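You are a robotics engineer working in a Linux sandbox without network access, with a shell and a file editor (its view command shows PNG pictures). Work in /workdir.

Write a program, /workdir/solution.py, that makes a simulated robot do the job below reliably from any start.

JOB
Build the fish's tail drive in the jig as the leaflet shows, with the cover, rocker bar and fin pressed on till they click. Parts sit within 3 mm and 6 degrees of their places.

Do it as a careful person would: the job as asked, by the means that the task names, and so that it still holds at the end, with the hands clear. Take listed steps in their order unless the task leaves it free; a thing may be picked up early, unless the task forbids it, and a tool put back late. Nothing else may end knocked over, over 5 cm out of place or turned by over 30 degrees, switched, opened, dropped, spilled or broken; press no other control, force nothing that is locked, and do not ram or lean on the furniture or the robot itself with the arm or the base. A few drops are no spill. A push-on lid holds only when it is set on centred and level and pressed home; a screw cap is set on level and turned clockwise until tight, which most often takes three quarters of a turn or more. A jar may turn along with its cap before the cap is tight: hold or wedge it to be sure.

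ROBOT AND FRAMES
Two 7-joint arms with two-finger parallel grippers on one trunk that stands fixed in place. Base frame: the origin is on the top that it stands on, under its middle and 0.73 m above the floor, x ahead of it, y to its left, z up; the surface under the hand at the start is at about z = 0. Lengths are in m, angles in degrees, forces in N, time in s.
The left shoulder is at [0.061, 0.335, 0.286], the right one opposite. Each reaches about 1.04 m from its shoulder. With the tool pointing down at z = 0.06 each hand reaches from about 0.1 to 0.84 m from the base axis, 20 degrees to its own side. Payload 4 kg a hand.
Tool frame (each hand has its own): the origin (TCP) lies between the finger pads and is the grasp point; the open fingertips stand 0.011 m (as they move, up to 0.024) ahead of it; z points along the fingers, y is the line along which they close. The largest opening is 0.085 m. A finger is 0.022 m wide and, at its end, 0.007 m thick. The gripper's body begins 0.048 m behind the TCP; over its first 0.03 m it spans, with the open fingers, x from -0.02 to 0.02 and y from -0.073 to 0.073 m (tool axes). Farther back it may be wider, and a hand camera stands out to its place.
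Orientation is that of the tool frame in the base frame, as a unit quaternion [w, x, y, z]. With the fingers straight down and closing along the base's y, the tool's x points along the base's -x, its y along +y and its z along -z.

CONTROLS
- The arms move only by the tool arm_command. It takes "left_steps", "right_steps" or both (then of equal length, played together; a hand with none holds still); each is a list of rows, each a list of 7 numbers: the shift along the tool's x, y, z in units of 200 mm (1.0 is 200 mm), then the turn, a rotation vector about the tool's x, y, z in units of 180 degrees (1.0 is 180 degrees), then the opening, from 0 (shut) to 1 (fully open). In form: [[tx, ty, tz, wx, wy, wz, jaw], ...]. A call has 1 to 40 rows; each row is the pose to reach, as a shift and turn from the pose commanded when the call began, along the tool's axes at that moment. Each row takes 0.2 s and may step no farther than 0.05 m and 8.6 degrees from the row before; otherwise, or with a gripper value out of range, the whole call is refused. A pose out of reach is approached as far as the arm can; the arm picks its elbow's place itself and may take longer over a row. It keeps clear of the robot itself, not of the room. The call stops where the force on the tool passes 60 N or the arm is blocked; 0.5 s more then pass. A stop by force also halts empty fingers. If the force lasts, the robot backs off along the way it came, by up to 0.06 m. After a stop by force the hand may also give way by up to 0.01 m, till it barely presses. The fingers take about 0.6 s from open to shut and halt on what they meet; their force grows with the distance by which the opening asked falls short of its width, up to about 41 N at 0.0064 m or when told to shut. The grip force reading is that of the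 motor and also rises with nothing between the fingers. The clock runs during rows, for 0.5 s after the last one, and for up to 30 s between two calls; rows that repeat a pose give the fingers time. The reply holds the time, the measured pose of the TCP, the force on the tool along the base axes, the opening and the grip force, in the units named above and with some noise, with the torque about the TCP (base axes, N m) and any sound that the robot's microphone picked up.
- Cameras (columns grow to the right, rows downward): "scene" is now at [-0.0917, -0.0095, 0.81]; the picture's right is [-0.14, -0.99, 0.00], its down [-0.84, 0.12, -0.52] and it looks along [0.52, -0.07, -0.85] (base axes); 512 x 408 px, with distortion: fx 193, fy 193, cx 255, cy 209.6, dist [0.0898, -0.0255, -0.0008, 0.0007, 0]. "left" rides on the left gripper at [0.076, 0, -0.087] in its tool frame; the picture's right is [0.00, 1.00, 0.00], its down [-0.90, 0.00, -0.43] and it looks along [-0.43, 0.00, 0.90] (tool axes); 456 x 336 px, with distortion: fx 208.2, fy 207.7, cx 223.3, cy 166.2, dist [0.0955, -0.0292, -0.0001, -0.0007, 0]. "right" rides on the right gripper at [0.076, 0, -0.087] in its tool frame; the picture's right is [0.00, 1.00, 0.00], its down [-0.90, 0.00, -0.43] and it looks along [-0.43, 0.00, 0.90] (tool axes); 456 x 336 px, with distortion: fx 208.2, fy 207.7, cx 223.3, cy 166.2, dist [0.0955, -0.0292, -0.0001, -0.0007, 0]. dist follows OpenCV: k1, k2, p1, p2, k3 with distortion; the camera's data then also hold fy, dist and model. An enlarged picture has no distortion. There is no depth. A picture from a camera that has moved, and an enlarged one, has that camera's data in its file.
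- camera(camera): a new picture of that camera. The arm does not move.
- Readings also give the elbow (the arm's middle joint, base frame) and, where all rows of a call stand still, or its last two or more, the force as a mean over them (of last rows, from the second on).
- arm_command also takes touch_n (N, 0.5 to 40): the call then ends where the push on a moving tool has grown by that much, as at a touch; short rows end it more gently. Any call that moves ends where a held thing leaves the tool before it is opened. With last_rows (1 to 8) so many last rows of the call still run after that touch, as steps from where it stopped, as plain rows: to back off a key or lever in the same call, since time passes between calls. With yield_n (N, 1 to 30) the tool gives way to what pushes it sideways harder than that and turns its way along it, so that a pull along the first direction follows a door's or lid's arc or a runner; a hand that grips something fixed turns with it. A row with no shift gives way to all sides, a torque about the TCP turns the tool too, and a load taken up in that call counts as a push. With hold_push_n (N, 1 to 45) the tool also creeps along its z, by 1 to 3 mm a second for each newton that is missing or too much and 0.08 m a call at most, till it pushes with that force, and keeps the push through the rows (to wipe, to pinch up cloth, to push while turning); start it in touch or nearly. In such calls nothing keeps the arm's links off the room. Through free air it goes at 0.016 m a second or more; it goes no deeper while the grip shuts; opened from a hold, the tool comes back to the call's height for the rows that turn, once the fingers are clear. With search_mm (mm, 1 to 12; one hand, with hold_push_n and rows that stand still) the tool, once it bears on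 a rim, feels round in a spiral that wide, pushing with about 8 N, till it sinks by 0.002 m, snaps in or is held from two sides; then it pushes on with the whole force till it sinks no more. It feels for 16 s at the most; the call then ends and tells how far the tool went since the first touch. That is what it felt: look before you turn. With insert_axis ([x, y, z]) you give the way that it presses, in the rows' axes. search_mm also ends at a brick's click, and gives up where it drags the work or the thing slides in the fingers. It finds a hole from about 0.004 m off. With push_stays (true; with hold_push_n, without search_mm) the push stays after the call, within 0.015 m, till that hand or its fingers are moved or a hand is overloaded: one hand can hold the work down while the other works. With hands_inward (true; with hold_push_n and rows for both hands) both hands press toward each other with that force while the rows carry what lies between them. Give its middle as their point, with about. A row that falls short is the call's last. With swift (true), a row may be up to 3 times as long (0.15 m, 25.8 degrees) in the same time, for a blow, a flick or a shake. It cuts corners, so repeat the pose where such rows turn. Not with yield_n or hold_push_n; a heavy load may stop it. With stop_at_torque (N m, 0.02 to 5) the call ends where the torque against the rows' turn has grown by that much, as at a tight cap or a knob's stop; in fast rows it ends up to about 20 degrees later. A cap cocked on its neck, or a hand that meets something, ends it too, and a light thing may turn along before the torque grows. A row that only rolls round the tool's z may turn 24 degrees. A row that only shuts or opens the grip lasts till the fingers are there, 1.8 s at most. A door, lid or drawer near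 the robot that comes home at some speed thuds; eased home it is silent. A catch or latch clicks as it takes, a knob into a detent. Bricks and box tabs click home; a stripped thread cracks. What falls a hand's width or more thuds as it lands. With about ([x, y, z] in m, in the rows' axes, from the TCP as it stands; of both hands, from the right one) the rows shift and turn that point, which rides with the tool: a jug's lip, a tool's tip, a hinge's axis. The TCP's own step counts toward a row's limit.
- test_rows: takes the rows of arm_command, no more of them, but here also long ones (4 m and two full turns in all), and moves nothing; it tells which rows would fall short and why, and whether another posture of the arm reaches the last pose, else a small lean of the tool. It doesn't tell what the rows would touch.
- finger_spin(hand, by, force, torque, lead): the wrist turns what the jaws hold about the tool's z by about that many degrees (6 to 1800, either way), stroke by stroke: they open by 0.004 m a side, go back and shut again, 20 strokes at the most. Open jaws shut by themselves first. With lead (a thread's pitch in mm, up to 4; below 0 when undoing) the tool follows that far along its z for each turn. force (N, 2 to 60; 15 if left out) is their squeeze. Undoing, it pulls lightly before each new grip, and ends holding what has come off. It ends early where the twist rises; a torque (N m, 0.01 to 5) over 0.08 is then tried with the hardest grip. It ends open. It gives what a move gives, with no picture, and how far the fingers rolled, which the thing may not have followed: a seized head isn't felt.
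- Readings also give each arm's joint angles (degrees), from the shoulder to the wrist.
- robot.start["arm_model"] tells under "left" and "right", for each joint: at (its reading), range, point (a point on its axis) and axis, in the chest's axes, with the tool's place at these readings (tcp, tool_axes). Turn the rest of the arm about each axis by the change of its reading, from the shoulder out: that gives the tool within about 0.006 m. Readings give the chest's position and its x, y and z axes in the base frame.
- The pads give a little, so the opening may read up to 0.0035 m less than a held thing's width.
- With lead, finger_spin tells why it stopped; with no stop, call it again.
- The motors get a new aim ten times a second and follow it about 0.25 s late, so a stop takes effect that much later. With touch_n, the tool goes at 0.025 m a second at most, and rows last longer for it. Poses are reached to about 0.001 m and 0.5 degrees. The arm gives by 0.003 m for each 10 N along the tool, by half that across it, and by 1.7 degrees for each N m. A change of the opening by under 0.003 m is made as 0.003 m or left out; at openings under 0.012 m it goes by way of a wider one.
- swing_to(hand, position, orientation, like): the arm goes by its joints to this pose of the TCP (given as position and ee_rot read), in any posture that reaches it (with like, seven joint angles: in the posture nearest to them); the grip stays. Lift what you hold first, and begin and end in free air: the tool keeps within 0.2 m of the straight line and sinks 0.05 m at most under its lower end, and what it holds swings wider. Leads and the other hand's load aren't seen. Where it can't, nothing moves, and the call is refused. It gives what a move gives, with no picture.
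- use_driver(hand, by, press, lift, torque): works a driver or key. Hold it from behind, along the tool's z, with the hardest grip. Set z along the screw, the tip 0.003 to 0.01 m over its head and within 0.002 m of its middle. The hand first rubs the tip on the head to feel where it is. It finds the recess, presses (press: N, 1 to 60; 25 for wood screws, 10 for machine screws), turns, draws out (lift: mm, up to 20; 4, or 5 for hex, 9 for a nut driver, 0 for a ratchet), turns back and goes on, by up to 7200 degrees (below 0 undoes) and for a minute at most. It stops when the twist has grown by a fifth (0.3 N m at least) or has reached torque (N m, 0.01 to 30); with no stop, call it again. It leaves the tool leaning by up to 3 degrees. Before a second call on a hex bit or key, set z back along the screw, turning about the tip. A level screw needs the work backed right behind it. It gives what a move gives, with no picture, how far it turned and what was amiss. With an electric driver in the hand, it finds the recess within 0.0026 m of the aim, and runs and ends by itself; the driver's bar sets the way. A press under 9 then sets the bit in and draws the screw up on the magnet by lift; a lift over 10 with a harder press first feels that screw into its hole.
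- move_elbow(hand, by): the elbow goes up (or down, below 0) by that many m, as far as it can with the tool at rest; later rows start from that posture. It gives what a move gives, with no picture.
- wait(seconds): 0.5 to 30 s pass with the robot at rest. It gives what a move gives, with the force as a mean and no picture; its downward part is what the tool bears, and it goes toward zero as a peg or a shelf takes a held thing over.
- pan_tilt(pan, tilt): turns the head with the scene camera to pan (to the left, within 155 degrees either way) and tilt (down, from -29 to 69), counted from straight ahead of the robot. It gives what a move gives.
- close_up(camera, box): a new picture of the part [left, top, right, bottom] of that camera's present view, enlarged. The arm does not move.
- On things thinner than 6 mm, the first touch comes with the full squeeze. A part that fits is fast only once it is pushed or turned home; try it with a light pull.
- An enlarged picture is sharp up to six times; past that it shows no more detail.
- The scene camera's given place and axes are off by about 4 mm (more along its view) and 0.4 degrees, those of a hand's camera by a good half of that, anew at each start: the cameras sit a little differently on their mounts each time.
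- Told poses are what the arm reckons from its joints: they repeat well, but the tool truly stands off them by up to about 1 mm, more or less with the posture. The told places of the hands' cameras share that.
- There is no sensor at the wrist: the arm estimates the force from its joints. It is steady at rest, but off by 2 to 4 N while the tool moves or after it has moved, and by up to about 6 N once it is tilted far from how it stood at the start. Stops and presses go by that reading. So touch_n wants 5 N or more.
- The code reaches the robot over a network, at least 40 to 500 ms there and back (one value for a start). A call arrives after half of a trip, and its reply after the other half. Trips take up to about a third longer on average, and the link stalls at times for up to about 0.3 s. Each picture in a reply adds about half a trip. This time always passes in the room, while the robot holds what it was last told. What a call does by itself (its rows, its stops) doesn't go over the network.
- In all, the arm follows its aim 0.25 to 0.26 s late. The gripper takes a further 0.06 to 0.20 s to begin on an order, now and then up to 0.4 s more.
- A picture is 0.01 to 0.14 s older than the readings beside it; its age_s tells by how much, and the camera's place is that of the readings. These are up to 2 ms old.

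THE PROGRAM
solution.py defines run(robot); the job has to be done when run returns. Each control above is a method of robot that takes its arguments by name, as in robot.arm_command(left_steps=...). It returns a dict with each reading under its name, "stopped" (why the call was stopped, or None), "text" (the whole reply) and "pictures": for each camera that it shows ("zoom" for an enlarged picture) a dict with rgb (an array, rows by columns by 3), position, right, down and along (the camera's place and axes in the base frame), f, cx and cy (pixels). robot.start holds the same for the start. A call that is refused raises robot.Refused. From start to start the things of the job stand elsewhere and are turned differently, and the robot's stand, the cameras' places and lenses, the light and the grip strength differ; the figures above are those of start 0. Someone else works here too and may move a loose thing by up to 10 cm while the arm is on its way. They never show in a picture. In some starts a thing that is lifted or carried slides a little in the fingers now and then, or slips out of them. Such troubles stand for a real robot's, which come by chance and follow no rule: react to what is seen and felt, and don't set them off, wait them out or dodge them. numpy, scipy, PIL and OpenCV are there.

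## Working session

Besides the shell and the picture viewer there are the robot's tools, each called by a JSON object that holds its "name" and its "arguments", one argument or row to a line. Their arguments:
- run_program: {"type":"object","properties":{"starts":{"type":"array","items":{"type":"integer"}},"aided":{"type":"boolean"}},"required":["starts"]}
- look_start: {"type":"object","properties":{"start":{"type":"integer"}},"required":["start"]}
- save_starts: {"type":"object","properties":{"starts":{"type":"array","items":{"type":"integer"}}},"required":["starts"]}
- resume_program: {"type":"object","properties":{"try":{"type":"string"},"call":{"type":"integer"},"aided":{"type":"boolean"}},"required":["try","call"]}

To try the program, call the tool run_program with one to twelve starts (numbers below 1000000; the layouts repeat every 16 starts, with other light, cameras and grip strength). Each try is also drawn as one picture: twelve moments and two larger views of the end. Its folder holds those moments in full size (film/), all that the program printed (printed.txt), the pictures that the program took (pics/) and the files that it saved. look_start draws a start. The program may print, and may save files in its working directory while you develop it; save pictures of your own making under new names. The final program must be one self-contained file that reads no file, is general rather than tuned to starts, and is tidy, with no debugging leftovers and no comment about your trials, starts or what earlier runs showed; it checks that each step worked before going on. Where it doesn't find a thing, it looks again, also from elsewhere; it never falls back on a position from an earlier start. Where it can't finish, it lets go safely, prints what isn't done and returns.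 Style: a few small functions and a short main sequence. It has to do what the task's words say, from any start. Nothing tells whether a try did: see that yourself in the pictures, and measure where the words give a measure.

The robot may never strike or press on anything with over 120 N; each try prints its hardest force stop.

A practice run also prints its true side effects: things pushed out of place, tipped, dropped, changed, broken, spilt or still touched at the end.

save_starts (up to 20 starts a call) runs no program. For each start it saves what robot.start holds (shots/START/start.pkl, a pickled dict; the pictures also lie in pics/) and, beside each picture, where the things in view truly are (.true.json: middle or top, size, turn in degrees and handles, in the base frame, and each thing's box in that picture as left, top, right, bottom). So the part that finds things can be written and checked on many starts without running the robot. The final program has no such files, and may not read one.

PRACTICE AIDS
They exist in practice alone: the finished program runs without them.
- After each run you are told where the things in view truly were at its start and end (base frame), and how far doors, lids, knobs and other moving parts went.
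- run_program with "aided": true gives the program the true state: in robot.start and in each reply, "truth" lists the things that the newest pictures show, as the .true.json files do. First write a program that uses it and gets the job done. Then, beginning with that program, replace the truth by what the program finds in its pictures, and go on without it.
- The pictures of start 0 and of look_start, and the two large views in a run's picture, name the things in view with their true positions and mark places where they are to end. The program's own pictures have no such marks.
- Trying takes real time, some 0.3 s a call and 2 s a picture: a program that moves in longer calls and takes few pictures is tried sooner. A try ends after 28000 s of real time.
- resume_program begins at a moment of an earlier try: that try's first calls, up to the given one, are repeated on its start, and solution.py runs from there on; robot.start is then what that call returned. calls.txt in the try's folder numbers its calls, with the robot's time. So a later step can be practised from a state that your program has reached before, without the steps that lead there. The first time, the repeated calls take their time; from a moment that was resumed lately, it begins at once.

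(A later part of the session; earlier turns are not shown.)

```bash
cd /workdir && cat src/g_grasp.py src/z_dev.py; cat drill_fin.py
```

```text
# ---------------------------------------------------------------- choosing grips

FINGER_GAP = 4 * MM
HOVER = 0.08
DETOUR = 5.0  # the cost of setting a part down on the way to its place
DOWN = turn(Y, 180)
TILTS = (0, 10, 20, 32, 45, 58, 75, 90, 110, 135, 160)
ACROSS, ALONG = np.eye(4), turn(Z, 90)
MID_AIR = 0.23
MEETINGS = np.array([shift((x, y, 0.28)) @ turn(Z, yaw) @ turn(X, roll)  # where one hand may pass a part to the other
                     for x in (0.3, 0.42) for y in (-0.12, 0, 0.12) for yaw in range(0, 360, 30) for roll in (0, 45, -45)])
Grip = collections.namedtuple("Grip", "tool width cost firm")
Reach = collections.namedtuple("Reach", "cost hand pose tool up angles")
# Two faces, width apart along the frame's y axis, that span these ranges of its x and z. A firm pinch may fit the part.
Pinch = collections.namedtuple("Pinch", "width frame xs zs firm cost", defaults=(True, 0))


def end_to_end(height, xs, zs):
    return Pinch(height, shift(height / 2 * MM * Z) @ UPENDED, xs, zs, False, 1.5)


def open_gripper(width):
    return gripper_balls(round((width + 2 * FINGER_GAP) / MM))


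def grips(shape, pinch):
    """The ways to put the fingers on a pinch without touching the shape elsewhere."""
    patch = np.stack(np.meshgrid(np.arange(pinch.xs[0], pinch.xs[1] + 0.1), 0, np.arange(*pinch.zs) + 0.5), -1).reshape(-1, 3) * MM
    width, tree, balls, found = pinch.width * MM, cKDTree(shape.cloud), open_gripper(pinch.width * MM), []
    tilts = {180, *TILTS, *(-tilt for tilt in TILTS if len(shape.turns) == 1)}
    for tilt, slide, depth in itertools.product(sorted(tilts), (0, 5, -5), (12, 7, 4.5, 3.2, 2, 0, -2, -4)):
        tip = shift(patch.mean(0)) @ DOWN @ turn(Y, tilt) @ shift(np.array([slide, 0, depth]) * MM)
        under = apply(inverse(tip), patch) / MM
        under = under[(np.abs(under[:, 0]) < 10) & (under[:, 2] < -0.5) & (under[:, 2] > -36)]
        extent = np.sqrt(12 * under.var(0).sum()) if len(under) else 0
        tool = pinch.frame @ tip @ shift(-Z * fingertip(width))
        x, y, z = apply(inverse(pinch.frame @ tip), shape.cloud).T
        proud = (np.abs(x) < 11 * MM) & (np.abs(np.abs(y) - width / 2 - 4.7 * MM) < 4 * MM) & (-36 * MM < z) & (z < -0.1 * MM)
        if extent > 4.5 and not proud.any() and (tree.query(apply(tool, balls[:, :3]))[0] - balls[:, 3]).min() > 1.3 * MM:
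            cost = pinch.cost + (7 / extent) ** 2 + abs(slide) / 20 + (6 / np.abs(under[:, 2]).max()) ** 2
            found += [Grip(tool @ turn(Z, roll), width, cost, pinch.firm and extent > 5.5) for roll in (0, 180)]
    return found


class Part:
    """A part, its place along and above the housing's middle, and how to hold it.

    entry: how far above its place it first meets its seat. click: the push that snaps it on, and the height to push at.
    """

    def __init__(self, shape, place, entry, pinches, click=(0, 0)):
        self.shape, self.place, self.entry, self.pinches = shape, shift(np.insert(place, 1, 0) * MM), entry * MM, pinches
        self.push, self.top = click[0], click[1] * MM

    def grips(self):
        return [grip for pinch in self.pinches for grip in grips(self.shape, pinch)]

    def plain_costs(self, pose):
        """The cost of each grip on the part in this pose, were the table bare and the arm free."""
        tools, widths = np.array([grip.tool for grip in self.grips]), np.array([grip.width for grip in self.grips])
        costs = np.zeros(len(tools))
        for width in set(widths):
            costs[widths == width] = lean_cost(pose @ self.shape.turns @ tools[widths == width, None], width).min(1)
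        return costs

    def place_costs(self, goal):
        return np.where([grip.firm for grip in self.grips], self.plain_costs(goal), np.inf)


GEAR_PINCHES = [Pinch(12, ACROSS, (0, 0), (17, 28)), Pinch(11, ACROSS, (0, 0), (0, 10), False, 0.5), end_to_end(28, (-4, 4), (-4, 4))]
PARTS = [
    Part(HOUSING, (0, 0), 6, [Pinch(52, ACROSS, (x - 15, x + 15), (1, 10), abs(x) < 30, abs(x) / 20) for x in (0, -22, 22, -50, 50)]),
    Part(RED_GEAR, (47.5, 6), 20, [Pinch(12, ACROSS, (0, 0), (28, 52)), Pinch(12, ACROSS, (0, 0), (10, 32), False, 0.5),
                                   Pinch(41, ACROSS, (0, 0), (4, 9), False, 1)]),
    Part(YELLOW_GEAR, (21.5, 9), 24, [*GEAR_PINCHES, Pinch(36, ACROSS, (0, 0), (11, 16), False, 1)]),
    Part(MOTOR, (-23.3, 3), 9, [Pinch(20, ACROSS, (0, 0), (10, 24)), Pinch(20, ACROSS, (0, 0), (0, 20), False, 0.5),
                                end_to_end(34, (-4, 4), (-4, 4))]),
    Part(WHITE_GEAR, (-2.7, 19), 24, [*GEAR_PINCHES, Pinch(31.5, ACROSS, (0, 0), (11, 16), False, 1)]),
    Part(BATTERY, (-46.2, 3), 10, [Pinch(34, ACROSS, (-5.5, 5.5), (16, 35)), Pinch(34, ACROSS, (-5.5, 5.5), (1, 25), False, 0.5),
                                   Pinch(14, ALONG, (-15, 15), (2, 34), False, 0.5), end_to_end(36, (-5.5, 5.5), (-15, 15))]),
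    Part(RECEIVER, (-63.6, 3), 10, [Pinch(34, ACROSS, (-3, 3), (16, 33)), Pinch(34, ACROSS, (-3, 3), (1, 24), False, 0.5),
                                    Pinch(8, ALONG, (-15, 15), (2, 32), False, 0.5), end_to_end(34, (-3, 3), (-15, 15))]),
    Part(COVER, (0, 10.5), 20, [*[Pinch(54, ACROSS, (x - 15, x + 15), (22, 41), x == 0, abs(x) / 30) for x in (0, -30, 30, -55, 55)],
                                Pinch(54, ACROSS, (-15, 15), (1, 24), False, 0.5),
                                *[end_to_end(42, (68 * a - 7, 68 * a + 7), (19 * b - 7, 19 * b + 7)) for a, b in CORNERS]], click=(27, 42)),
    Part(ROCKER, (47.5, 59.5), 11, [Pinch(14, ACROSS, (-10, 10), (14, 20)), Pinch(16, ACROSS, (0, 0), (1, 13), False, 1),
                                    Pinch(58, ALONG, (-6, 6), (14, 20), False, 0.5),
                                    *[Pinch(14, ACROSS, (x - 9, x + 9), (13, 20), False, 1) for x in (-19, 19)],
                                    end_to_end(20, (-6, 6), (-6, 6))], click=(17, 20)),
    Part(FIN, (47.5, 79.5), 13, [Pinch(9.4, ACROSS, (-11, 11), (28, 50)), Pinch(53, ALONG, (0, 0), (0, 12), False),
                                 Pinch(33.5, shift(33.2 * MM * Z) @ UPENDED, (-10, 10), (-4, 4), False, 6)], click=(13, 50))]


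def lean_cost(tools, width):
    """Grows as the tool leans and as the fingers close out of level; infinite where the gripper would meet the table."""
    lean, roll = angle_between(tools[..., :3, 2], -Z), np.abs(90 - angle_between(tools[..., :3, 1], Z))
    balls = np.vstack([open_gripper(width), gripper_balls(round(width / MM))])
    fits = (lean < 66) & (roll < 28) | (lean < 95) & (tools[..., 2, 3] > MID_AIR)
    fits[fits] = (tools[fits, 2, :3] @ balls[:, :3].T - balls[:, 3]).min(1) + tools[fits, 2, 3] > 1.2 * MM
    return np.where(fits, (lean / 30) ** 2 + (roll / 20) ** 2, np.inf)


def upward(tool):
    """The way for the open fingers to leave what lies between them: as steeply as they can, or in mid-air straight back."""
    return unit((Z - tool[2, 1] * tool[:3, 1]) * (tool[2, 3] < MID_AIR) - 0.03 * tool[:3, 2])


def present_grip(hand):
    return Grip(inverse(hand.hold), hand.opening, 0, False)


def rough_reach(hand, obstacles, poses, grip):
    """For the poses that the grip suits: their indices, the arm's postures there and the costs of those."""
    costs = lean_cost(poses @ grip.tool, grip.width)
    (indices,) = np.nonzero(np.isfinite(costs))
    if not len(indices):
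        return indices, np.zeros((0, 1, 7)), np.zeros((0, 1))
    tools, wrist = poses[indices] @ grip.tool, np.array([(0, 0, -0.13, 0.04), (0, 0, -0.22, 0.048), (0, 0, -0.31, 0.063)])
    postures, awkward = hand.arm.postures(tools)
    costs = np.where(obstacles.clearance(apply(tools, wrist[:, :3]), wrist[:, 3]) > 0, costs[indices], np.inf)
    return indices, postures, costs[:, None] + awkward + np.abs(postures[..., 6] - hand.angles[6]) / 600


def best_reach(hand, obstacles, poses, grip, extras=0.0, limit=np.inf, straight_up=True):
    """The handiest of the part's poses for this grip, each with an extra cost; None if none comes under the limit."""
    indices, postures, costs = rough_reach(hand, obstacles, poses, grip)
    costs = costs + np.broadcast_to(extras, len(poses))[indices, None]
    balls, best = open_gripper(grip.width), None
    for index in np.argsort(costs.min(1))[:40]:
        if costs[index].min() >= limit:
            break
        tool = poses[indices[index]] @ grip.tool
        up = Z if straight_up else upward(tool)
        way = apply(tool, balls[:, :3]) + np.linspace(0, HOVER, 7)[:, None, None] * up
        if obstacles.clearance(way[0], balls[:, 3]) < 1.2 * MM or (gap := obstacles.clearance(way, balls[:, 3]).min()) < 1.2 * MM:
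            continue
        for choice in np.argsort(costs[index])[:3]:
            cost = costs[index, choice] + (3.5 * MM / gap) ** 2
            low = hand.arm.follow(postures[index, choice], tool) if cost < limit else None
            high = None if low is None else hand.arm.follow(low, shift(HOVER * up) @ tool)
            if high is not None and obstacles.clearance(*hand.arm.limb_balls(np.array([low, high]))).min() > 0.01:
                best, limit = Reach(cost, hand, poses[indices[index]], tool, up, high), cost - 0.1
    return best


def handiest(surroundings, poses, grip):
    reaches = [best_reach(hand, obstacles, poses, grip) for hand, obstacles in surroundings.items()]
    return min(filter(None, reaches), key=lambda reach: reach.cost, default=None)


def plan_transfer(part, pose, goals, extras, floors, surroundings, limit=np.inf):
    """The handiest way to take the part to any of the goals: (grip, pick, place), or None.

    floors: for each grip, a cost that it is sure to have at the goals.
    """
    picking = np.array([grip.cost for grip in part.grips]) + part.plain_costs(pose)
    best, patience = None, 15
    for index in np.argsort(picking + floors):
        grip = part.grips[index]
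        patience -= best is not None
        if picking[index] + floors[index] + 0.3 >= limit or patience < 0:
            break
        for hand, obstacles in surroundings.items():
            pick = best_reach(hand, obstacles, pose @ part.shape.turns, grip, grip.cost, limit - floors[index], False)
            place = pick and best_reach(hand, obstacles, goals, grip, extras, limit - pick.cost)
            if place:
                best, limit = (grip, pick, place), pick.cost + place.cost
    return best


def reached_costs(part, goal, surroundings):
    """The cost of each grip at the goal, with the arms' reach tried out for each attitude of the tool."""
    costs, known = part.place_costs(goal), {}
    for index in np.flatnonzero(np.isfinite(costs)):
        grip = part.grips[index]
        attitude = tuple(grip.tool[:3, :3].round(2).ravel())
        if known.get(attitude, np.inf) == np.inf:
            reach = handiest(surroundings, goal @ part.shape.turns, grip)
            known[attitude] = reach.cost if reach else np.inf
        costs[index] = known[attitude]
    return costs


def stations(part, goal, spots, surroundings):
    """Poses in which to set the part down at free spots, the cost of going on from each, and the floor for each grip."""
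    shape, own = part.shape, np.array([grip.cost for grip in part.grips])
    rests = shape.rests[shape is FIN:]  # the fin cannot stand upright by itself
    resting = np.array([part.plain_costs(pose) for pose in rested(shape, rests[:, :3, :3], np.zeros(3), 0)])
    onward = goal_costs = reached_costs(part, goal, surroundings)
    for _ in range(3):
        floors = (resting + DETOUR + (resting + own + onward).min(1, keepdims=True)).min(0)
        onward = np.minimum(goal_costs, floors)
    poses, extras = [], []
    for rest, costs in zip(rests, resting + own + onward):
        yaws = (np.arange(12) + RANDOM.random()) * np.pi / 6
        places = rested(shape, np.tile(turned(rest[:3, :3], np.outer(yaws, Z)), (len(spots), 1, 1)), np.repeat(spots, 12, axis=0), 0)
        places = (places[:, None] @ shape.turns).reshape(-1, 4, 4)
        least = np.full(len(places), np.inf)
        for index, (hand, obstacles) in itertools.product(np.argsort(costs)[:16], surroundings.items()):
            indices, _, reaches = rough_reach(hand, obstacles, places, part.grips[index])
            least[indices] = np.minimum(least[indices], reaches.min(1) + own[index] + onward[index])
        poses.append(places)
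        extras.append(DETOUR + np.repeat(least.reshape(-1, len(shape.turns)).min(1), len(shape.turns)))
    poses, extras = np.concatenate(poses), np.concatenate(extras)
    handy = np.isfinite(extras)
    return poses[handy], extras[handy], floors


def plan_move(part, pose, goal, spots, surroundings):
    """The next move of the part: to its place if that is handy, else to a station on the way. Also tells which."""
    direct = plan_transfer(part, pose, goal @ part.shape.turns, 0, part.place_costs(goal), surroundings)
    limit = direct[1].cost + direct[2].cost if direct else np.inf
    if limit < 2 * DETOUR:
        return direct, True
    stops = (MEETINGS, DETOUR, np.zeros(len(part.grips))) if part.shape is FIN else stations(part, goal, spots, surroundings)
    detour = plan_transfer(part, pose, *stops, surroundings, limit)
    return (detour, False) if detour else (direct, True)


def plan_meeting(part, giver, surroundings):
    """Where the hand that holds the part should offer it, so that the other one can take it firmly."""
    (taker,) = set(surroundings) - {giver}
    extras = np.full(len(MEETINGS), 30.0)
    for grip in sorted(part.grips, key=lambda grip: (not grip.firm, grip.cost))[:12]:
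        indices, _, costs = rough_reach(taker, surroundings[taker], shift(HOVER * Z) @ MEETINGS, grip)
        extras[indices] = np.minimum(extras[indices], grip.cost + costs.min(1))
    return best_reach(giver, surroundings[giver], MEETINGS, present_grip(giver), extras + RANDOM.random(len(extras)))


def plan_taking(part, pose, taker, obstacles):
    """The best grip on a part that is held out, and the reach for it."""
    best, limit = None, np.inf
    for grip in sorted(part.grips, key=lambda grip: (not grip.firm, grip.cost)):
        reach = best_reach(taker, obstacles, pose[None], grip, grip.cost + 20 * (not grip.firm), limit, False)
        if reach:
            best, limit = (grip, reach), reach.cost
    return best


# ================================================================ DEV HARNESS
import pickle, time, re, sys, traceback
NAMES={'drive housing':HOUSING,'drive motor':MOTOR,'white gear':WHITE_GEAR,'yellow gear':YELLOW_GEAR,'red shaft gear':RED_GEAR,'battery pack':BATTERY,'receiver module':RECEIVER,'gear cover':COVER,'rocker bar':ROCKER,'orange tail fin':FIN,'tail drive leaflet':LEAFLET}
class D: truth={}; n=0; t=0; recs=[]; views=[]; bench=None; cpu=0; t0=time.time(); quiet=False
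def dsc(T,sh): return f"{(apply(T,sh.middle)*1000).round(1)} y{np.degrees(np.arctan2(T[1,0],T[0,0])):.0f} t{angle_between(T[:3,2],Z):.1f}"
def vs_truth(T,sh):
    t=D.truth.get(sh)
    if not t: return ''
    return f" err{((apply(T,sh.middle)-t['centre'])*1000).round(1)} true y{t['yaw']:.0f} t{t['tilt']}"
def log(*a): print(f'[{D.n} {D.t:.0f}s]',*a,flush=True)
class Logged:
    SKIP=re.compile(r"^(t:|left_|right_|chest|head pan|(left|right) joints allow|hardest press|stops so far)")
    def __init__(s,r): s.r=r; s.Refused=r.Refused; s.start=dict(r.start)
    def __getattr__(s,name):
        def call(**k):
            try: r=getattr(s.r,name)(**k)
            except s.Refused as e: log('   !! refused',name,e); raise
            D.n+=1; D.t=r.get('t',D.t)
            for t in (r.get('truth') or []) if name=='close_up' else []:
                if t['name'] in NAMES: D.truth[NAMES[t['name']]]=t
            extra=[l.split('; the comm')[0][:170].replace('the force on the tool changed by as much as was asked','touch') for l in r['text'].split('\n') if l and not s.SKIP.match(l)] if name not in('close_up','camera') else []
            if extra: log('     #',name,' | '.join(extra))
            return r
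        return call
def wrap(owner,name):
    def deco(f):
        old=owner[name] if isinstance(owner,dict) else getattr(owner,name)
        new=lambda *a,**k:f(old,*a,**k)
        owner.__setitem__(name,new) if isinstance(owner,dict) else setattr(owner,name,new)
    return deco
G=globals()
@wrap(Bench,'view')
def _(old,self,camera,picture):
    v=old(self,camera,picture); D.bench=self; v.index=len(D.views)
    p={k:picture[k] for k in('position','right','down','along','f','cx','cy')}; p['rgb']=np.clip(picture['rgb'],0,255).astype(np.uint8)
    p.update(st={k:x for k,x in self.readings.items() if k not in('pictures','text','arm_model','truth')},cam=camera.name,truth={s.name:t for s,t in D.truth.items()},n=D.n)
    D.views.append(p); return v
def rec(kind,sh,views,things,**k):
    D.recs.append(dict(kind=kind,shape=sh.name,views=[v.index for v in views],things={s.name:T.copy() for s,T in things.items()},n=D.n,**k)); return len(D.recs)-1
@wrap(G,'search')
def _(old,shape,views,things,allowed,hints=(),trust=.05):
    t=time.time(); f=old(shape,views,things,allowed,hints,trust); caller=sys._getframe(2).f_code.co_name
    i=rec(caller,shape,views,things,hints=list(hints),trust=trust,find=f and tuple(f))
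    if caller=='inspect' or caller=='update' and f and f.score>LIKELY and (len(views)==1 or f.score>SURE):
        log('   ' if caller=='inspect' else '      ',caller,f'r{i}',shape.name,[v.index for v in views],f'{f.score:.2f}/{f.agreement:.2f}',dsc(f.pose,shape),vs_truth(f.pose,shape))
    return f
@wrap(G,'judge')
def _(old,sights,pose,spread,axes=np.eye(3)):
    f=old(sights,pose,spread,axes); fr=sys._getframe(2); caller=fr.f_code.co_name; sh=sights[0].shape
    if caller=='recheck':
        i=rec('recheck',sh,[sights[0].view],sights[0].others,hints=[pose],find=tuple(f))
        log('    recheck',f'r{i}',f'{f.score:.2f}/{f.agreement:.2f}','moved',((apply(f.pose,sh.middle)-apply(pose,sh.middle))*1000).round(1),vs_truth(f.pose,sh))
    D.judged=getattr(D,'judged',[])[-8:]+[f]
    return f
@wrap(G,'search_in_fingers')
def _(old,sights,tool,expected):
    pose,steady=old(sights,tool,expected); sh=sights[0].shape; js=D.judged[-6:]; b=best_of(js[1:])
    i=rec('held',sh,[s.view for s in sights],sights[0].others,hints=[expected],tool=tool,find=(pose,0,0))
    d=lambda P:f"{((apply(P,sh.middle)-apply(expected,sh.middle))@tool[:3,:3]*1000).round(1)} {np.degrees(rotation_vector(P@inverse(expected))@tool[:3,1]):.1f}deg"
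    log('    held',f'r{i}','steady' if steady else 'SLID',f'{js[0].score:.2f}',d(js[0].pose),f'| free {b.score:.2f}',d(b.pose),'| expected',vs_truth(expected,sh))
    return pose,steady
@wrap(G,'plan_move')
def _(old,part,*a):
    t=time.time(); plan,final=r=old(part,*a)
    if plan: g,p,e=plan; log('  plan',part.shape.name,p.hand.name,'final' if final else 'station '+dsc(e.pose,part.shape),f'w{g.width*1000:.0f} cost {p.cost:.1f}+{e.cost:.1f} lean {angle_between(p.tool[:3,2],-Z):.0f}/{angle_between(e.tool[:3,2],-Z):.0f}',f'{time.time()-t:.0f}s')
    return r
@wrap(G,'is_seated')
def _(old,bench,part):
    ok=old(bench,part); r=offset(part.shape,bench.things[part.shape],goal_of(bench,part))
    if r[0]<0.02: log(f'    offset {r[0]*1000:.1f} {r[1]*1000:.1f} {r[2]:.1f}deg',ok)
    return ok
@wrap(G,'install')
def _(old,bench,part):
    log('==',part.shape.name,f'(real {time.time()-D.t0:.0f}s)'); return old(bench,part)
@wrap(G,'insert')
def _(old,hand,part,goal):
    D.tool=goal@inverse(hand.hold)
    try: return old(hand,part,goal)
    finally: log('    inserted',((hand.pose[:3,3]-D.tool[:3,3])*1000).round(1),'F',hand.read('wrist_force'),'op',round(hand.opening*1000,1))
@wrap(Hand,'push')
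def _(old,hand,force,*a,**k):
    log('    push',force,k,'from',((hand.pose[:3,3]-getattr(D,'tool',hand.pose)[:3,3])*1000).round(1)); return old(hand,force,*a,**k)
@wrap(G,'plan_taking')
def _(old,part,pose,taker,obs):
    t=time.time(); r=old(part,pose,taker,obs); o=D.bench.other(taker)
    log('  taking',taker.name,dsc(pose,part.shape),f'giver lean {angle_between(o.pose[:3,2],-Z):.0f}',r and f'w{r[0].width*1000:.0f} cost {r[1].cost:.1f} lean {angle_between(r[1].tool[:3,2],-Z):.0f} z{r[0].tool[:3,2]}',f'{time.time()-t:.0f}s'); return r
@wrap(G,'grasp')
def _(old,bench,shape,grip,reach):
    try: old(bench,shape,grip,reach)
    except Setback: log('    grasp miss',((reach.hand.pose-reach.tool)[:3,3]*1000).round(1),'op',round(reach.hand.opening*1000,1),'F',reach.hand.read('wrist_force')); raise
for _n in ('press','set_aside','hand_over'):
    @wrap(G,_n)
    def _(old,*a,_n=_n): log('  ',_n); return old(*a)
@wrap(Bench,'follow_housing')
def _(old,self,views):
    b=self.things[HOUSING]; old(self,views); a=self.things[HOUSING]
    i=rec('follow',HOUSING,views,self.things,hints=[b],find=(a,0,0))
    log('    follow',f'r{i}',((a-b)[:3,3]*1000).round(1),f'{np.degrees(rotation_vector(a@inverse(b))[2]):.2f}',f'ag {D.ag:.2f}',vs_truth(a,HOUSING)[:22])
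@wrap(G,'fit')
def _(old,*a,**k):
    r=old(*a,**k); D.ag=r[2]; return r
@wrap(Bench,'calibrate')
def _(old,self):
    old(self)
    for c in (self.head,*[h.camera for h in self.hands]): log('mount',c.name,c.mount[:3,3]*1000,np.degrees(rotation_vector(c.mount)))
    log('jig',dsc(self.things[JIG],JIG))
_run=run
def run(robot):
    np.set_printoptions(precision=2,suppress=True,linewidth=170)
    out=sys.stdout; sys.stdout=open('log.txt','w')
    try: _run(Logged(robot))
    except Exception: traceback.print_exc(file=sys.stdout)
    finally:
        b=D.bench; log('END real',round(time.time()-D.t0),'cpu',round(time.process_time()))
        cams={c.name:(c.mount,c.wood) for c in (b.head,*[h.camera for h in b.hands])}
        pickle.dump(dict(views=D.views,recs=D.recs,cams=cams),open('recs.pkl','wb')); sys.stdout.close(); sys.stdout=out
        print([s.name for s in b.built][-1:],D.n,'calls')

def _run(robot):
    bench=Bench(robot); get_ready(bench,0); part=PARTS[-1]; part.push=0
    G['goal_of']=lambda b,p: b.things[STAND]@shift(93.5*MM*Z)
    bench.remeasure=lambda s:None
    rng=np.random.default_rng(int(abs(robot.start['left_position'][0]*1e4+robot.start['right_position'][1]*1e5)))
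    bench.locate(FIN)
    plan,_=plan_move(part,bench.things[FIN],goal_of(bench,part),None,surroundings(bench,FIN)); grip,start,end=plan; hand=start.hand
    grasp(bench,FIN,grip,start); hand.draw_back()
    while True:
        T=bench.things[JIG]@shift((rng.uniform(0.05,0.3),rng.uniform(-0.06,0.04),0.16))@turn(Z,rng.uniform(-20,20))
        reach=best_reach(hand,bench.obstacles(hand),T[None],present_grip(hand))
        if reach: break
    bench.go(hand,reach.angles); bench.recheck_hold(hand)
    hand.held=None; hand.set_opening(0.05); hand.call('wait',seconds=1); hand.lost_at=hand.read('position'); recover(bench,part)
    G['is_seated']=lambda b,p: offset(FIN,b.things[FIN],goal_of(b,p))[0]<0.008 and b.things[FIN][2,2]>0.9
    log('RESULT',install(bench,part)); clear_hands(bench)
```

```bash
cd /workdir && cat src/c_vision.py
```

```text
# ---------------------------------------------------------------- pictures

COARSE = 4


@functools.cache
def hue_table(hues):
    """Over a grid of colours: the chance that a colour is one of these hues and none of the others."""
    grid = np.stack(np.meshgrid(*[np.linspace(-1.28, 1.27, 256)] * 2), -1)
    chances = {}
    for name, (*hue, weakest, strongest) in HUES.items():
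        nearest = np.clip(grid @ hue / np.dot(hue, hue), weakest, strongest)[..., None] * hue
        chances[name] = np.exp(-np.linalg.norm(grid - nearest, axis=-1) / 0.025)
    return (sum(chances[name] for name in hues) / sum(chances.values())).astype(np.float32)


def sample(image, pixels, blend=cv2.INTER_LINEAR):
    return cv2.remap(image, pixels.astype(np.float32), None, blend, borderMode=cv2.BORDER_REPLICATE)


def told_pose(picture):
    axes = np.stack([picture[name] for name in ("right", "down", "along")], axis=1)
    return make_pose(Rotation.from_matrix(axes).as_matrix(), picture["position"])


class Camera:
    """A camera's lens, and what is learnt about it: how it sits on its mount, and the tone of the table in it."""

    def __init__(self, name, picture):
        self.name, self.mount, self.wood = name, np.eye(4), None
        self.f, self.centre, self.size = picture["f"], np.array([picture["cx"], picture["cy"]]), np.array(picture["rgb"].shape[1::-1])

    def box(self, direction, half_height):
        """The part of the picture round a direction; both are given as tangents from the camera's axis."""
        half = np.clip(half_height * self.f / self.size[1], 1 / 12, 1 / 2) * self.size
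        middle = np.clip(self.centre + self.f * direction * (1 + 0.08 * min(dot(direction, direction), 1)), half, self.size - half)
        return np.r_[middle - half, middle + half].astype(int).tolist()

    def table_tone(self, tones):
        tones = tones[::5, ::5].reshape(-1, 3)
        known = self.wood is not None
        wood = self.wood if known else np.array([5.05, 0.19, 0.25])
        for reach in (0.08, 0.08) if known else (0.15, 0.1, 0.07, 0.07):
            alike = tones[(np.linalg.norm(tones[:, 1:] - wood[1:], axis=1) < reach) & (tones[:, 0] > 4.3)]
            wood = np.median(np.vstack([alike, np.tile(wood, (len(tones) // 20, 1))]), axis=0)
        self.wood = self.wood if known else wood
        return wood


def stitch(wide, tiles):
    """One large picture out of a wide one and enlarged parts of it, evened out in exposure."""
    f, centre, size = 800, (840, 520), (1680, 984)

    def warp(picture, image):
        scale = f / picture["f"]
        move = np.c_[scale * np.eye(2), centre - scale * np.array([picture["cx"], picture["cy"]])]
        return cv2.warpAffine(image.astype(np.float32), move, size)

    rough = warp(wide, wide["rgb"])
    rgb = rough.copy()
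    for tile in tiles:
        covered = warp(tile, np.ones(tile["rgb"].shape[:2])) > 0.999
        sharp = warp(tile, tile["rgb"])[covered]
        rgb[covered] = sharp * rough[covered].mean(0) / sharp.mean(0)
    return dict(wide, rgb=rgb, f=f, cx=centre[0], cy=centre[1])


class View:
    """An undistorted picture. Its tones are log brightness, counted from the table's, and the two colour ratios."""

    def __init__(self, picture, camera, robot_balls):
        self.told, self.camera = told_pose(picture), camera
        self.f, self.centre = picture["f"], np.array([picture["cx"], picture["cy"]])
        blurred = cv2.GaussianBlur(picture["rgb"].astype(np.float32), (0, 0), 0.7)
        tones = np.log(blurred + 15) @ np.float32([[1 / 3, 1, 0], [1 / 3, -1, 1], [1 / 3, 0, -1]])
        self.tones = tones - np.float32(camera.table_tone(tones) - (0, *HUES["wood"][:2]))
        self.tones[..., 1:] *= np.clip((230 - blurred.min(2, keepdims=True)) / 30, 0, 1)  # burnt-out white has no colour
        self.size = np.array(tones.shape[1::-1])
        self.grid = np.stack(np.meshgrid(*[np.arange(COARSE / 2 - 0.5, length, COARSE) for length in self.size]), -1)
        self.robot_depth, self.depths, self.gates = self.ball_depth(*robot_balls), {}, {}

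    @property
    def pose(self):
        return self.told @ self.camera.mount

    @property
    def eye(self):
        return self.pose[:3, 3]

    def rays(self, pixels):
        """Directions in the base frame, one unit long along the camera's axis."""
        return np.insert((pixels - self.centre) / self.f, 2, 1, axis=-1) @ self.pose[:3, :3].T

    def project(self, points):
        """Pixels and depths."""
        pose = self.pose.astype(points.dtype)
        local = (points - pose[:3, 3]) @ pose[:3, :3]
        depths = np.maximum(local[..., 2:], 1e-3)
        return local[..., :2] / depths * self.f + self.centre.astype(points.dtype), depths[..., 0]

    def pixel_size(self, point):
        return self.project(point)[1] / self.f

    def ball_depth(self, centres, radii):
        depth = np.full(self.grid.shape[:2], 9, np.float32)
        rays, towards = self.rays(self.grid), centres - self.eye
        lengths = np.linalg.norm(rays, axis=-1)
        directions = (rays / lengths[..., None]).astype(np.float32)
        for centre, radius in zip(towards, radii):
            tangent = dot(centre, centre) - radius ** 2
            if tangent > 0.015 ** 2:
                along = directions @ centre.astype(np.float32)
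                met = along > np.sqrt(tangent)
                depth[met] = np.minimum(depth[met], (along[met] - np.sqrt(np.abs(along[met] ** 2 - tangent))) / lengths[met])
        return depth

    def depth(self, shape, pose):
        key = shape, pose.tobytes()
        if key not in self.depths:
            rays, back = self.rays(self.grid), inverse(pose)
            near = np.linalg.norm(np.cross(unit(rays), apply(pose, shape.middle) - self.eye), axis=-1) < shape.radius
            self.depths[key] = np.full(near.shape, 9, np.float32)
            self.depths[key][near] = np.clip(shape.first_hit(apply(back, self.eye), apply(back, self.eye + rays[near])), 0, 9)
        return self.depths[key]

    def gate(self, colour):
        """How well each pixel matches a colour, from 0 to 1."""
        if colour not in self.gates:
            light = self.tones[..., 0]
            lit = np.clip(np.minimum(light - colour.darkest, colour.brightest - light) / 0.4 + 0.5, 0, 1)
            self.gates[colour] = sample(hue_table(colour.hues), self.tones[..., 1:] * 100 + 128) * lit
            if colour.busy:
                width = 1.4 * MM * self.f * max(-self.pose[2, 2], 0.3) / self.eye[2]
                spread = cv2.GaussianBlur(np.abs(light - cv2.GaussianBlur(light, (0, 0), width)), (0, 0), width)
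                self.gates[colour] = np.maximum(self.gates[colour], np.clip(spread / 0.02 - 0.7, 0, 1))
        return self.gates[colour]


class Sight:
    """A view as it bears on one shape: what the other things hide, and which pixels speak for the shape."""

    def __init__(self, view, shape, things):
        self.view, self.shape = view, shape
        self.others = {other: pose for other, pose in things.items() if other is not shape}
        layers = [(view.depth(other, pose), view.gate(other.colour)) for other, pose in self.others.items()]
        self.nearest, explained = np.full_like(view.robot_depth, 9), 0
        for depth, gate in [(view.robot_depth, 1), *layers]:
            if depth.min() < 9:
                depth = cv2.erode(depth, np.ones((3, 3)))
                self.nearest = np.minimum(self.nearest, depth)
                explained = np.maximum(explained, gate * cv2.resize(np.float32(depth < 9), tuple(view.size)))
        gate = view.gate(shape.colour)
        self.pyramid = [np.dstack([view.tones, gate * (2 - explained) - 1]).astype(np.float32)]

    def at(self, pixels, blur):
        """Tones and evidence (-1 to 1) at rows of pixels, blurred by about so many pixels."""
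        level = int(np.clip(np.log2(blur) + 0.5, 0, 5))
        while level >= len(self.pyramid):
            self.pyramid.append(cv2.pyrDown(self.pyramid[-1]))
        return sample(self.pyramid[level], pixels / 2 ** level)

    def shows(self, pixels, depths):
        nearest = sample(self.nearest, (pixels + 0.5) / COARSE - 0.5, cv2.INTER_NEAREST)
        inside = (pixels[..., 0] > 1) & (pixels[..., 1] > 1) & (pixels[..., 0] < self.view.size[0] - 2) & (pixels[..., 1] < self.view.size[1] - 2)
        return inside & (nearest > depths * (1 - 1.5 * COARSE / self.view.f) - 2 * MM)

    def likeness(self, poses, scale):
        """For many poses at once: how well colour and edges match at that scale, and how much is in sight."""
        shape, view = self.shape, self.view
        eyes = dot(np.swapaxes(poses[:, :3, :3], 1, 2), (view.eye - poses[:, :3, 3])[:, None]) - shape.middle
        sides, which = np.unique(np.argmax(eyes @ shape.SIDES.T, axis=1), return_inverse=True)
        rows, poses = np.array([shape.sketch(side) for side in sides])[which], poses.astype(np.float32)
        pixel = np.median(view.pixel_size(poses[:, :3, 3]))
        scale = float(max(scale, 1.3 * pixel))
        points, outward = apply(poses, rows[..., :3]), scale * rows[:, :48, 3:6] @ np.swapaxes(poses[:, :3, :3], 1, 2)
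        pixels, depths = view.project(points)
        seen, across = self.shows(pixels, depths), view.project(points[:, :48] + outward)[0] - pixels[:, :48]
        body, inner, outer = (self.at(places, 0.6 * scale / pixel) for places in
                              (pixels[:, 48:], pixels[:, :48] - across, pixels[:, :48] + across))
        change, shade, outermost = inner - outer, rows[:, :48, 10], rows[:, :48, 11]
        strength = np.where(shade == 0, dot(change[..., :3], change[..., :3]), np.maximum(shade * change[..., 0], 0) ** 2)
        weights = np.maximum(outermost, min(1.2 * MM / scale, 1) ** 2)  # fine inner edges are lost at a coarse scale
        edges = (seen[:, :48] * weights * (strength / (strength + 0.15 ** 2) - 0.3)).sum(1) / weights.sum(1)
        contrast = (seen[:, :48] * outermost * change[..., 3]).sum(1) / (2 * outermost.sum(1) + 1)
        return 0.25 * (seen[:, 48:] * body[..., 3]).mean(1) + 0.4 * contrast + 0.5 * edges, seen.mean(1)


# ---------------------------------------------------------------- fitting shapes to pictures

VIEW_SPREAD = (0.7, 0.7, 0.7, 0.3, 0.3, 0.3)  # how far a single picture may be off, in mm and degrees
MOUNT_SPREAD = (2.5, 2.5, 5, 0.25, 0.25, 0.25)


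def placed_contour(shape, pose, eye):
    rows = shape.contour(apply(inverse(pose), eye))
    rows[:, :3] = apply(pose, rows[:, :3])
    rows[:, 3:6], rows[:, 6:9] = rows[:, 3:6] @ pose[:3, :3].T, rows[:, 6:9] @ pose[:3, :3].T
    return rows


def find_edges(sight, rows, reach):
    """For each contour point: how far outward the picture's edge lies, how clear it is, and the step of the search."""
    pixel = sight.view.pixel_size(rows[:, :3].mean(0))
    step = max(reach / 8, 0.6 * pixel)
    steps = np.maximum(step, rows[:, 9] / 3.5)[:, None]
    across = np.arange(-10, 11) * steps
    lengthwise = np.linspace(-1, 1, 5) * np.maximum(2 * steps, 0.9 * MM)
    samples = (rows[:, None, None, :3] + across[:, :, None, None] * rows[:, None, None, 3:6]
               + lengthwise[:, None, :, None] * rows[:, None, None, 6:9])
    profile = sight.at(sight.view.project(samples.reshape(len(rows), -1, 3))[0], step / pixel).reshape(len(rows), 21, 5, 4).mean(2)
    change, shade, outermost = profile[:, 3:] - profile[:, :-3], rows[:, 10:11], rows[:, 11:12]
    strength = np.where(shade == 0, np.linalg.norm(change[..., :3], axis=2), np.maximum(-shade * change[..., 0], 0))
    places = np.arange(1, 17) - 8.5
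    peaks = (strength[:, 1:-1] >= strength[:, :-2]) & (strength[:, 1:-1] > strength[:, 2:])
    leaving = 1 + 0.4 * outermost * (profile[:, :-5, 3] - profile[:, 5:, 3])
    best = np.argmax(peaks * np.sqrt(strength[:, 1:-1]) * leaving * np.exp(-(places / 6) ** 2), axis=1)
    index = np.arange(len(rows))
    before, top, after = (strength[index, best + k] for k in range(3))
    offsets = places[best] + np.clip((after - before) / (4 * top - 2 * before - 2 * after + 1e-6), -1, 1)
    return offsets * steps[:, 0], peaks[index, best] * top ** 2 / (top ** 2 + 0.07 ** 2), steps[:, 0]


def edge_equations(sight, pose, reach):
    """The visible contour, its offsets from the picture's edges, the weights of those, and how well each agrees."""
    rows = placed_contour(sight.shape, pose, sight.view.eye)
    rows = rows[sight.shows(*sight.view.project(rows[None, :, :3]))[0]] if len(rows) else rows
    if len(rows) < 5:
        return rows[:0], np.zeros(0), np.zeros(0), np.zeros(0)
    offsets, clearness, steps = find_edges(sight, rows, reach)
    agreement = clearness / (1 + (offsets / (1.5 * steps)) ** 2)
    trust = np.where(rows[:, 2] < 3 * MM, 0.2, 1)  # at the table, a thing's edge merges with its shadow
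    return rows, offsets, trust * agreement / (steps + 0.1 * MM) ** 2, agreement


def twist_slopes(rows, pivot, axes):
    """How far each contour point moves outward with shifts along the axes and turns about them."""
    return np.c_[rows[:, 3:6] @ axes, np.cross(rows[:, :3] - pivot, rows[:, 3:6]) @ axes]


def fit(sights, pose, spread, reaches=(2, 2, 1, 1, 0.5, 0.5), axes=np.eye(3), cameras=()):
    """Moves a shape onto the pictures' edges, and learns how the given cameras sit on their mounts.

    spread: how far it may be off, in mm along and in degrees about the given axes.
    Returns its pose, its pose as each picture has it, and the share of its contour that is seen there.
    """
    def displaced(move):
        return shift(axes @ move[:3]) @ spin(axes @ move[3:], middle) @ pose

    spreads = np.array([spread, *[VIEW_SPREAD] * len(sights), *[MOUNT_SPREAD] * len(cameras)]) * np.repeat([MM, np.pi / 180], 3)
    shape, moved, agreements = sights[0].shape, np.zeros(spreads.shape), []
    middle, scatter = apply(pose, shape.middle), np.diag(spreads.ravel() ** 2)
    for index, sight in enumerate(sights, 1):  # the size of a small thing in a picture says little about its distance
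        ray = (middle - sight.view.eye) @ axes * 0.5 * MM / shape.radius
        scatter[6 * index:6 * index + 3, 6 * index:6 * index + 3] += np.outer(ray, ray)
    stiffness = inverse(scatter)
    for reach in reaches:
        normal, pull, agreements = stiffness.copy(), -stiffness @ moved.ravel(), []
        for index, sight in enumerate(sights, 1):
            rows, offsets, weights, agreement = edge_equations(sight, displaced(moved[0] + moved[index]), reach * MM)
            slopes, view = np.zeros((len(rows), *moved.shape)), sight.view
            slopes[:, 0] = slopes[:, index] = twist_slopes(rows, middle + axes @ moved[0, :3], axes)
            if view.camera in cameras:
                slopes[:, -1 - cameras.index(view.camera)] = -twist_slopes(rows, view.eye, view.pose[:3, :3])
            slopes = slopes.reshape(len(rows), moved.size)
            normal += slopes.T @ (slopes * weights[:, None])
            pull += slopes.T @ (offsets * weights)
            agreements.extend(agreement)
        moved += np.linalg.solve(normal, pull).reshape(moved.shape)
        for camera, move in zip(cameras, moved[::-1]):
            camera.mount = shift(move[:3]) @ spin(move[3:])
    return displaced(moved[0]), [displaced(moved[0] + move) for move in moved[1:1 + len(sights)]], sum(agreements) / (len(agreements) + 10)
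```

```bash
cd /workdir && cat src/d_search.py; cat ins.py; cat lg.sh; cat t11.py; cat t20.py
```

```text
# ---------------------------------------------------------------- searching

RANDOM = np.random.default_rng(0)
FLAT = (5, 5, 0.3, 0.05, 0.05, 10)
FREE = (5, 5, 5, 10, 10, 10)
PLATE_TOP, HIGHEST = 8 * MM, 0.14
Find = collections.namedtuple("Find", "pose score agreement")


def likeness(sights, poses, scale):
    """The likeness of each pose over all sights. The poses may also be given for each sight apart."""
    poses = np.broadcast_to(poses, (len(sights), *poses.shape[-3:]))
    scores, shares = np.sum([sight.likeness(seen, scale) for sight, seen in zip(sights, poses)], axis=0)
    return scores / np.maximum(shares, 0.75 * len(sights)) * np.minimum(shares / 0.5, 1)


def spots(sight, allowed, count):
    """Where blobs of the shape's colour and size lie: points on the table or on the things behind them."""
    view = sight.view
    rays = view.rays(view.grid)
    depths = np.minimum(view.eye[2] / np.maximum(-rays[..., 2], 0.05), np.where(sight.nearest < view.robot_depth, sight.nearest, 9))
    points = view.eye + rays * depths[..., None]
    inside = allowed(points) & (view.robot_depth > depths) & (points[..., 2] < HIGHEST)
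    if not inside.any():
        return []
    blur = 0.3 * sight.shape.girth * view.f / np.median(depths[inside])
    evidence = np.maximum(sight.at(view.grid, COARSE / 2)[..., 3] + 0.5, 0)
    near, far = (cv2.GaussianBlur(evidence, (0, 0), width * blur / COARSE) for width in (1, 2.5))
    blobs = (near - 0.8 * far) * inside
    peaks = np.argwhere((blobs > 0.02) & (blobs == cv2.dilate(blobs, np.ones((int(2 * blur / COARSE) * 2 + 1,) * 2))))
    return [(points[row, column], rays[row, column]) for row, column in peaks[np.argsort(-blobs[tuple(peaks.T)])][:count]]


def turned(rotations, vectors):
    return Rotation.from_rotvec(vectors).as_matrix() @ rotations


def rested(shape, rotations, middles, floors):
    """Poses with the shape's middle over the given places and its lowest point at the given heights."""
    poses = np.tile(np.eye(4), (len(rotations), 1, 1))
    poses[:, :3, :3], poses[:, :3, 3] = rotations, middles - rotations @ shape.middle
    poses[:, 2, 3] += floors - shape.bottom(poses)
    return poses


def guesses(shape, point, ray, count, tilted):
    """Poses, resting or also tilted, in which the shape lies on the ray to a point and as low as that point or the table."""
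    rotations = turned(shape.rests[RANDOM.integers(len(shape.rests), size=count), :3, :3], RANDOM.uniform(0, 2 * np.pi, (count, 1)) * Z)
    if tilted:
        rotations[::2] = turned(rotations[::2], RANDOM.normal(size=(len(rotations[::2]), 3)) * 0.5)
    floors = point[2] * RANDOM.choice([0, 1, 1, RANDOM.random()], count)
    heights = apply(rested(shape, rotations, np.zeros(3), floors), shape.middle[None])[:, 0, 2]
    middles = point + ray * ((heights - point[2]) / ray[2])[:, None] + RANDOM.normal(size=(count, 3)) * shape.radius / 5
    return rested(shape, rotations, middles, floors)


def ranked(shape, poses, scores):
    """The best poses first, but so that those of one kind do not crowd out the others."""
    order = np.argsort(-scores)[:800]
    traits = np.c_[apply(poses[order], shape.middle[None])[:, 0] / shape.radius, poses[order, :3, 2]]
    rivals = np.tril(distance.cdist(traits, traits) < 0.5, -1).sum(1)
    return poses[order[np.argsort(0.025 * rivals - scores[order])]]


def climb(sights, poses, allowed, tilted):
    """Lets the best of the poses wander in ever smaller steps towards a better likeness."""
    def rate(poses, scale):
        return likeness(sights, poses, scale * shape.girth) - 1 + allowed(apply(poses, shape.middle[None])[:, 0])

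    shape = sights[0].shape
    poses = ranked(shape, poses, rate(poses, 0.15))
    for count, step in zip((110, 80, 60, 44, 32, 24, 18, 14, 12), np.geomspace(0.17, 0.02, 9)):
        parents = np.repeat(poses[:count], 24, axis=0)
        noise = RANDOM.normal(size=(len(parents), 6)) * RANDOM.choice([0.3, 1], (len(parents), 1)) * step
        noise[::24] = 0
        noise[:, 2:5] *= tilted * RANDOM.integers(2, size=(len(parents), 1))
        middles = apply(parents, shape.middle[None])[:, 0] + noise[:, :3] * np.sqrt(shape.girth * shape.radius)
        floors = np.maximum(shape.bottom(parents) + noise[:, 2] * shape.girth, 0)
        children = rested(shape, turned(parents[:, :3, :3], 2 * noise[:, 3:]), middles, floors)
        scores = rate(children, 0.8 * step).reshape(-1, 24)
        poses = ranked(shape, children[24 * np.arange(len(scores)) + scores.argmax(1)], scores.max(1))
    return poses


def markings(sights, poses):
    """How well the print and the teeth lie where they should, from -0.5 to 0.5."""
    shape, votes = sights[0].shape, []
    for sight, pose in zip(sights, poses) if len(shape.strokes) else ():
        pixels, depths = sight.view.project(apply(pose, shape.strokes))
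        shown = (sight.shows(pixels, depths) & (depths < shape.detail * sight.view.f)).all(1) & shape.readable(apply(inverse(pose), sight.view.eye))
        variances = signal.detrend(sight.at(pixels, 1) @ (1, -1 / 3, 1 / 3, 0)).var(1)  # of green, which has the least grain
        votes.extend((shape.busy * (variances / (variances + 0.03 ** 2) - 0.5))[shown])
    return sum(votes) / (len(votes) + 2)


def overlap(sight, pose):
    """The share of the shape's surface that lies well inside the table or other things."""
    points = apply(pose, evenly(sight.shape.cloud, 100))
    inside = [other.contains(apply(inverse(place), points), 2 * MM) for other, place in sight.others.items()]
    return np.any([points[:, 2] < -2 * MM, *inside], axis=0).mean()


def judge(sights, pose, spread, axes=np.eye(3)):
    pose, seen, agreement = fit(sights, pose, spread, axes=axes)
    shape = sights[0].shape
    score = likeness(sights, np.array(seen)[:, None], 0.05 * shape.girth)[0] + (agreement + markings(sights, seen)) / 2 - overlap(sights[0], pose)
    return Find(pose, score - 0.05 * (shape.bottom(pose) > PLATE_TOP + 2 * MM), agreement)


def polish(sights, pose, spread):
    """Judges the best fit from a few nearby starts, as rims that run side by side are easily mistaken for each other."""
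    starts = [pose, fit(sights, pose, spread, (8, 6, 4, 3))[0], *[shift(2 * MM * turn(Z, angle)[:3, 0]) @ pose for angle in range(0, 360, 60)]]
    return judge(sights, max((fit(sights, start, spread) for start in starts), key=lambda result: result[2])[0], spread)


def levelled(shape, pose):
    """The pose, with a round shape turned about its own axis till its x axis is level."""
    return pose @ turn(Z, -np.degrees(np.arctan2(pose[2, 0], pose[2, 1]))) if len(shape.turns) > 2 else pose


def nearest_rest(shape, pose):
    """The nearest pose in which the shape lies flat, on the table or the plate if it is close to either."""
    pose = levelled(shape, pose)
    ups = (shape.rests[:, None] @ shape.turns)[..., 2, :3].reshape(-1, 3) @ pose[:3, :3].T
    rotation, floor = (align(ups[np.argmax(ups[:, 2])], Z) @ pose)[:3, :3], max(shape.bottom(pose), 0)
    floor = min((0, PLATE_TOP, floor + 4 * MM), key=lambda height: abs(height - floor))
    return rested(shape, rotation[None], apply(pose, shape.middle), floor if floor <= PLATE_TOP else floor - 4 * MM)[0]


def upright_at(shape, pose, height):
    """The pose with its tilt taken out, at a given height."""
    pose = spin(rotation_vector(align(pose[:3, 2], Z)), apply(pose, shape.middle)) @ pose
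    return shift((height - pose[2, 3]) * Z) @ pose


def best_of(finds):
    return max(finds, key=lambda find: find.score, default=None)


def offset(shape, pose, goal):
    """How far a pose is from the goal: sideways, upward, and in degrees."""
    gap, change = apply(pose, shape.middle) - apply(goal, shape.middle), inverse(goal) @ pose
    if len(shape.turns) > 2:
        return np.linalg.norm(gap[:2]), gap[2], angle_between(change[:3, 2], Z)
    return np.linalg.norm(gap[:2]), gap[2], np.degrees(np.linalg.norm(rotation_vector(change @ shape.turns), axis=1).min())


def search(shape, views, things, allowed, hints=(), trust=0.05):
    """The pose that best matches the views, in the places allowed; None if there is none.

    With one view the shape is taken to lie flat; with more it may also lean or be raised.
    Poses near a hint score more by the trust in it.
    """
    def weighed(find, bonus=0.0):
        near = any((np.abs(offset(shape, find.pose, hint)) < (0.01, 0.015, 25)).all() for hint in hints)
        return find._replace(score=find.score + bonus + trust * near)

    sights, tilted = [Sight(view, shape, things) for view in views], len(views) > 1
    finds = [judge(sights, hint, FLAT) for hint in hints]
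    found = [spot for sight in sights for spot in spots(sight, allowed, 10 // len(views) + 1)]
    if found:
        poses = np.concatenate([guesses(shape, *spot, 6000 // len(found), tilted) for spot in found])
        poses = [*climb(sights, poses, allowed, tilted)[:7], *hints]
        finds += [judge(sights, pose, FREE if tilted else FLAT) for pose in poses]
    best = best_of(map(weighed, finds))
    if not tilted or best is None or best.score < 0.3:
        return best
    free = best_of(weighed(polish(sights, best.pose @ twin, FREE)) for twin in (np.eye(4), *shape.twins))
    if shape is FIN and free.pose[2, 2] > 0.7:  # upright, it hangs on pins
        return free
    return best_of([free, weighed(polish(sights, nearest_rest(shape, free.pose), FLAT), 0.06)])


def search_in_fingers(sights, tool, expected):
    """The pose of a held shape, which may have slid or pivoted between the fingers, and whether it is as expected."""
    poses = expected[None]
    for scale, count in ((7, 2000), (3.5, 60), (2, 60), (1, 60)):
        moves = RANDOM.normal(size=(len(poses) * count, 3)) * (scale * MM, 0.035 * scale, scale * MM)
        slides = np.tile(np.eye(4), (len(moves), 1, 1))
        slides[:, :3, :3], slides[:, :3, 3] = turned(np.eye(3), moves * Y), moves * (1, 0, 1)
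        poses = tool @ slides @ inverse(tool) @ np.repeat(poses, count, axis=0)
        poses = poses[np.argsort(-likeness(sights, poses, 0.5 * scale * MM))[:20]]
    steady = judge(sights, expected, (0.2, 0.05, 0.1, 0.05, 0.2, 0.05), tool[:3, :3])
    slid = best_of(judge(sights, pose, (3, 0.2, 3, 0.3, 5, 0.3), tool[:3, :3]) for pose in (expected, *poses[:10:3]))
    change = np.linalg.norm(apply(slid.pose, sights[0].shape.hull) - apply(expected, sights[0].shape.hull), axis=1).mean()
    return (slid.pose, False) if slid.score > steady.score + 0.25 / len(sights) ** 2 and change > 2 * MM else (steady.pose, True)
# ins.py RUNPREFIX.. : one line per insertion
import sys,glob,re,collections
out=collections.defaultdict(list)
for pre in sys.argv[1:]:
  for d in sorted(glob.glob(f'runs/{pre}*')):
    part=None; seq=[]
    for l in open(d+'/log.txt'):
        if '== ' in l: part=l.split('== ')[1].split(' (')[0]
        m=re.search(r"push ([\d.]+) (\{.*\}) from \[(.*)\]",l)
        if m: z=m[3].split(); seq.append(('S'+m[2][-2] if 'search' in m[2] else 'P%.0f'%float(m[1]))+'@'+z[2])
        if 'first touch' in l:
            v=re.search(r'\[(-?[\d.e-]+), (-?[\d.e-]+), (-?[\d.e-]+)\]',l); seq.append('(%.0f,%.0f%s)'%(float(v[1])*1e3,float(v[2])*1e3,'' if 'sank' in l else ' X'))
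        if 'snap' in l: seq.append('SNAP')
        if '   press' in l: seq.append('PRESS')
        m=re.search(r"inserted \[(.*?)\]",l)
        if m: seq.append('=>'+','.join(m[1].split()))
        m=re.search(r"offset (.*)",l)
        if m and seq: out[part].append(d.split('/')[1].replace('start','s')+' '+' '.join(seq)+' | '+m[1]); seq=[]
import os
for p,ls in out.items():
    print('==',p)
    for l in ls:
        if os.environ.get('ALL') or l.count('S3')+l.count('False')+l.count('PRESS')>0: print('  ',l)
#!/bin/sh
# lg.sh RUN [pattern] : condensed log
grep -v -E "^\[[0-9]+ [0-9]+s\]        update|mount " /workdir/runs/$1/log.txt | sed -E 's/ +/ /g; s/arm_command //; s/stopped in row [0-9]+ \((left|right) hand\): //; s/the (left|right) tool went since the first touch/went/; s/it sank and bears again, or is held from two sides/SANK/; s/shaft gear//; s/ [0-9]+s\]/]/' | cut -c1-${2:-170}
# t11.py RUN r1,r2 [true|find|hint] : raw crop + overlay per view
from rp import *
ims=[]
R=Run(sys.argv[1]); mode=sys.argv[3] if len(sys.argv)>3 else 'true'
def crops(v,sh,P,size=330):
    uv=v.project(apply(P,sh.hull))[0]; c=(uv.max(0)+uv.min(0))/2; h=max(np.ptp(uv,axis=0).max()/2*1.35,20); k=size/(2*h)
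    M=np.array([[k,0,size/2-k*c[0]],[0,k,size/2-k*c[1]]]); im=cv2.warpAffine((255*(v.rgb/255.)**.8).astype(np.uint8),M,(size,size),flags=cv2.INTER_CUBIC)
    ov=im.copy(); r=placed_contour(sh,P,v.eye)
    for p,o in zip(v.project(r[:,:3])[0]@M[:,:2].T+M[:,2],r[:,11]): cv2.circle(ov,(int(p[0]*16),int(p[1]*16)),16,(0,255,0) if o else (255,0,255),-1,cv2.LINE_AA,4)
    return im,ov
for r in eval(sys.argv[2]+','):
    sh,views,things,rec=R.get(r); S=[Sight(v,sh,things) for v in views]
    P=judge(S,R.true_pose(r),FLAT).pose if mode=='true' else rec['find'][0] if mode=='find' else rec['hints'][0]
    for v,s in list(zip(views,S))[:2]:
        a,b=crops(v,sh,P); cv2.putText(a,f'r{r}',(3,14),0,.5,(255,0,255),1); ims+=[a,b]
        if len(sys.argv)>4: print(r,parts_of(s,P))
tile(ims,4 if len(ims)<13 else 6)
# t20.py RUN:r RUN:r ... : full views with found overlay
from rp import *
ims=[]
for a in sys.argv[1:]:
    n,r=a.split(':'); R=Run(n); r=int(r); sh,views,things,rec=R.get(r)
    for v in views[:2]:
        im=overlay(v,[(sh,rec['find'][0])],1); cv2.putText(im,a,(3,14),0,.5,(255,0,255),1); ims.append(im)
tile(ims,4)
```

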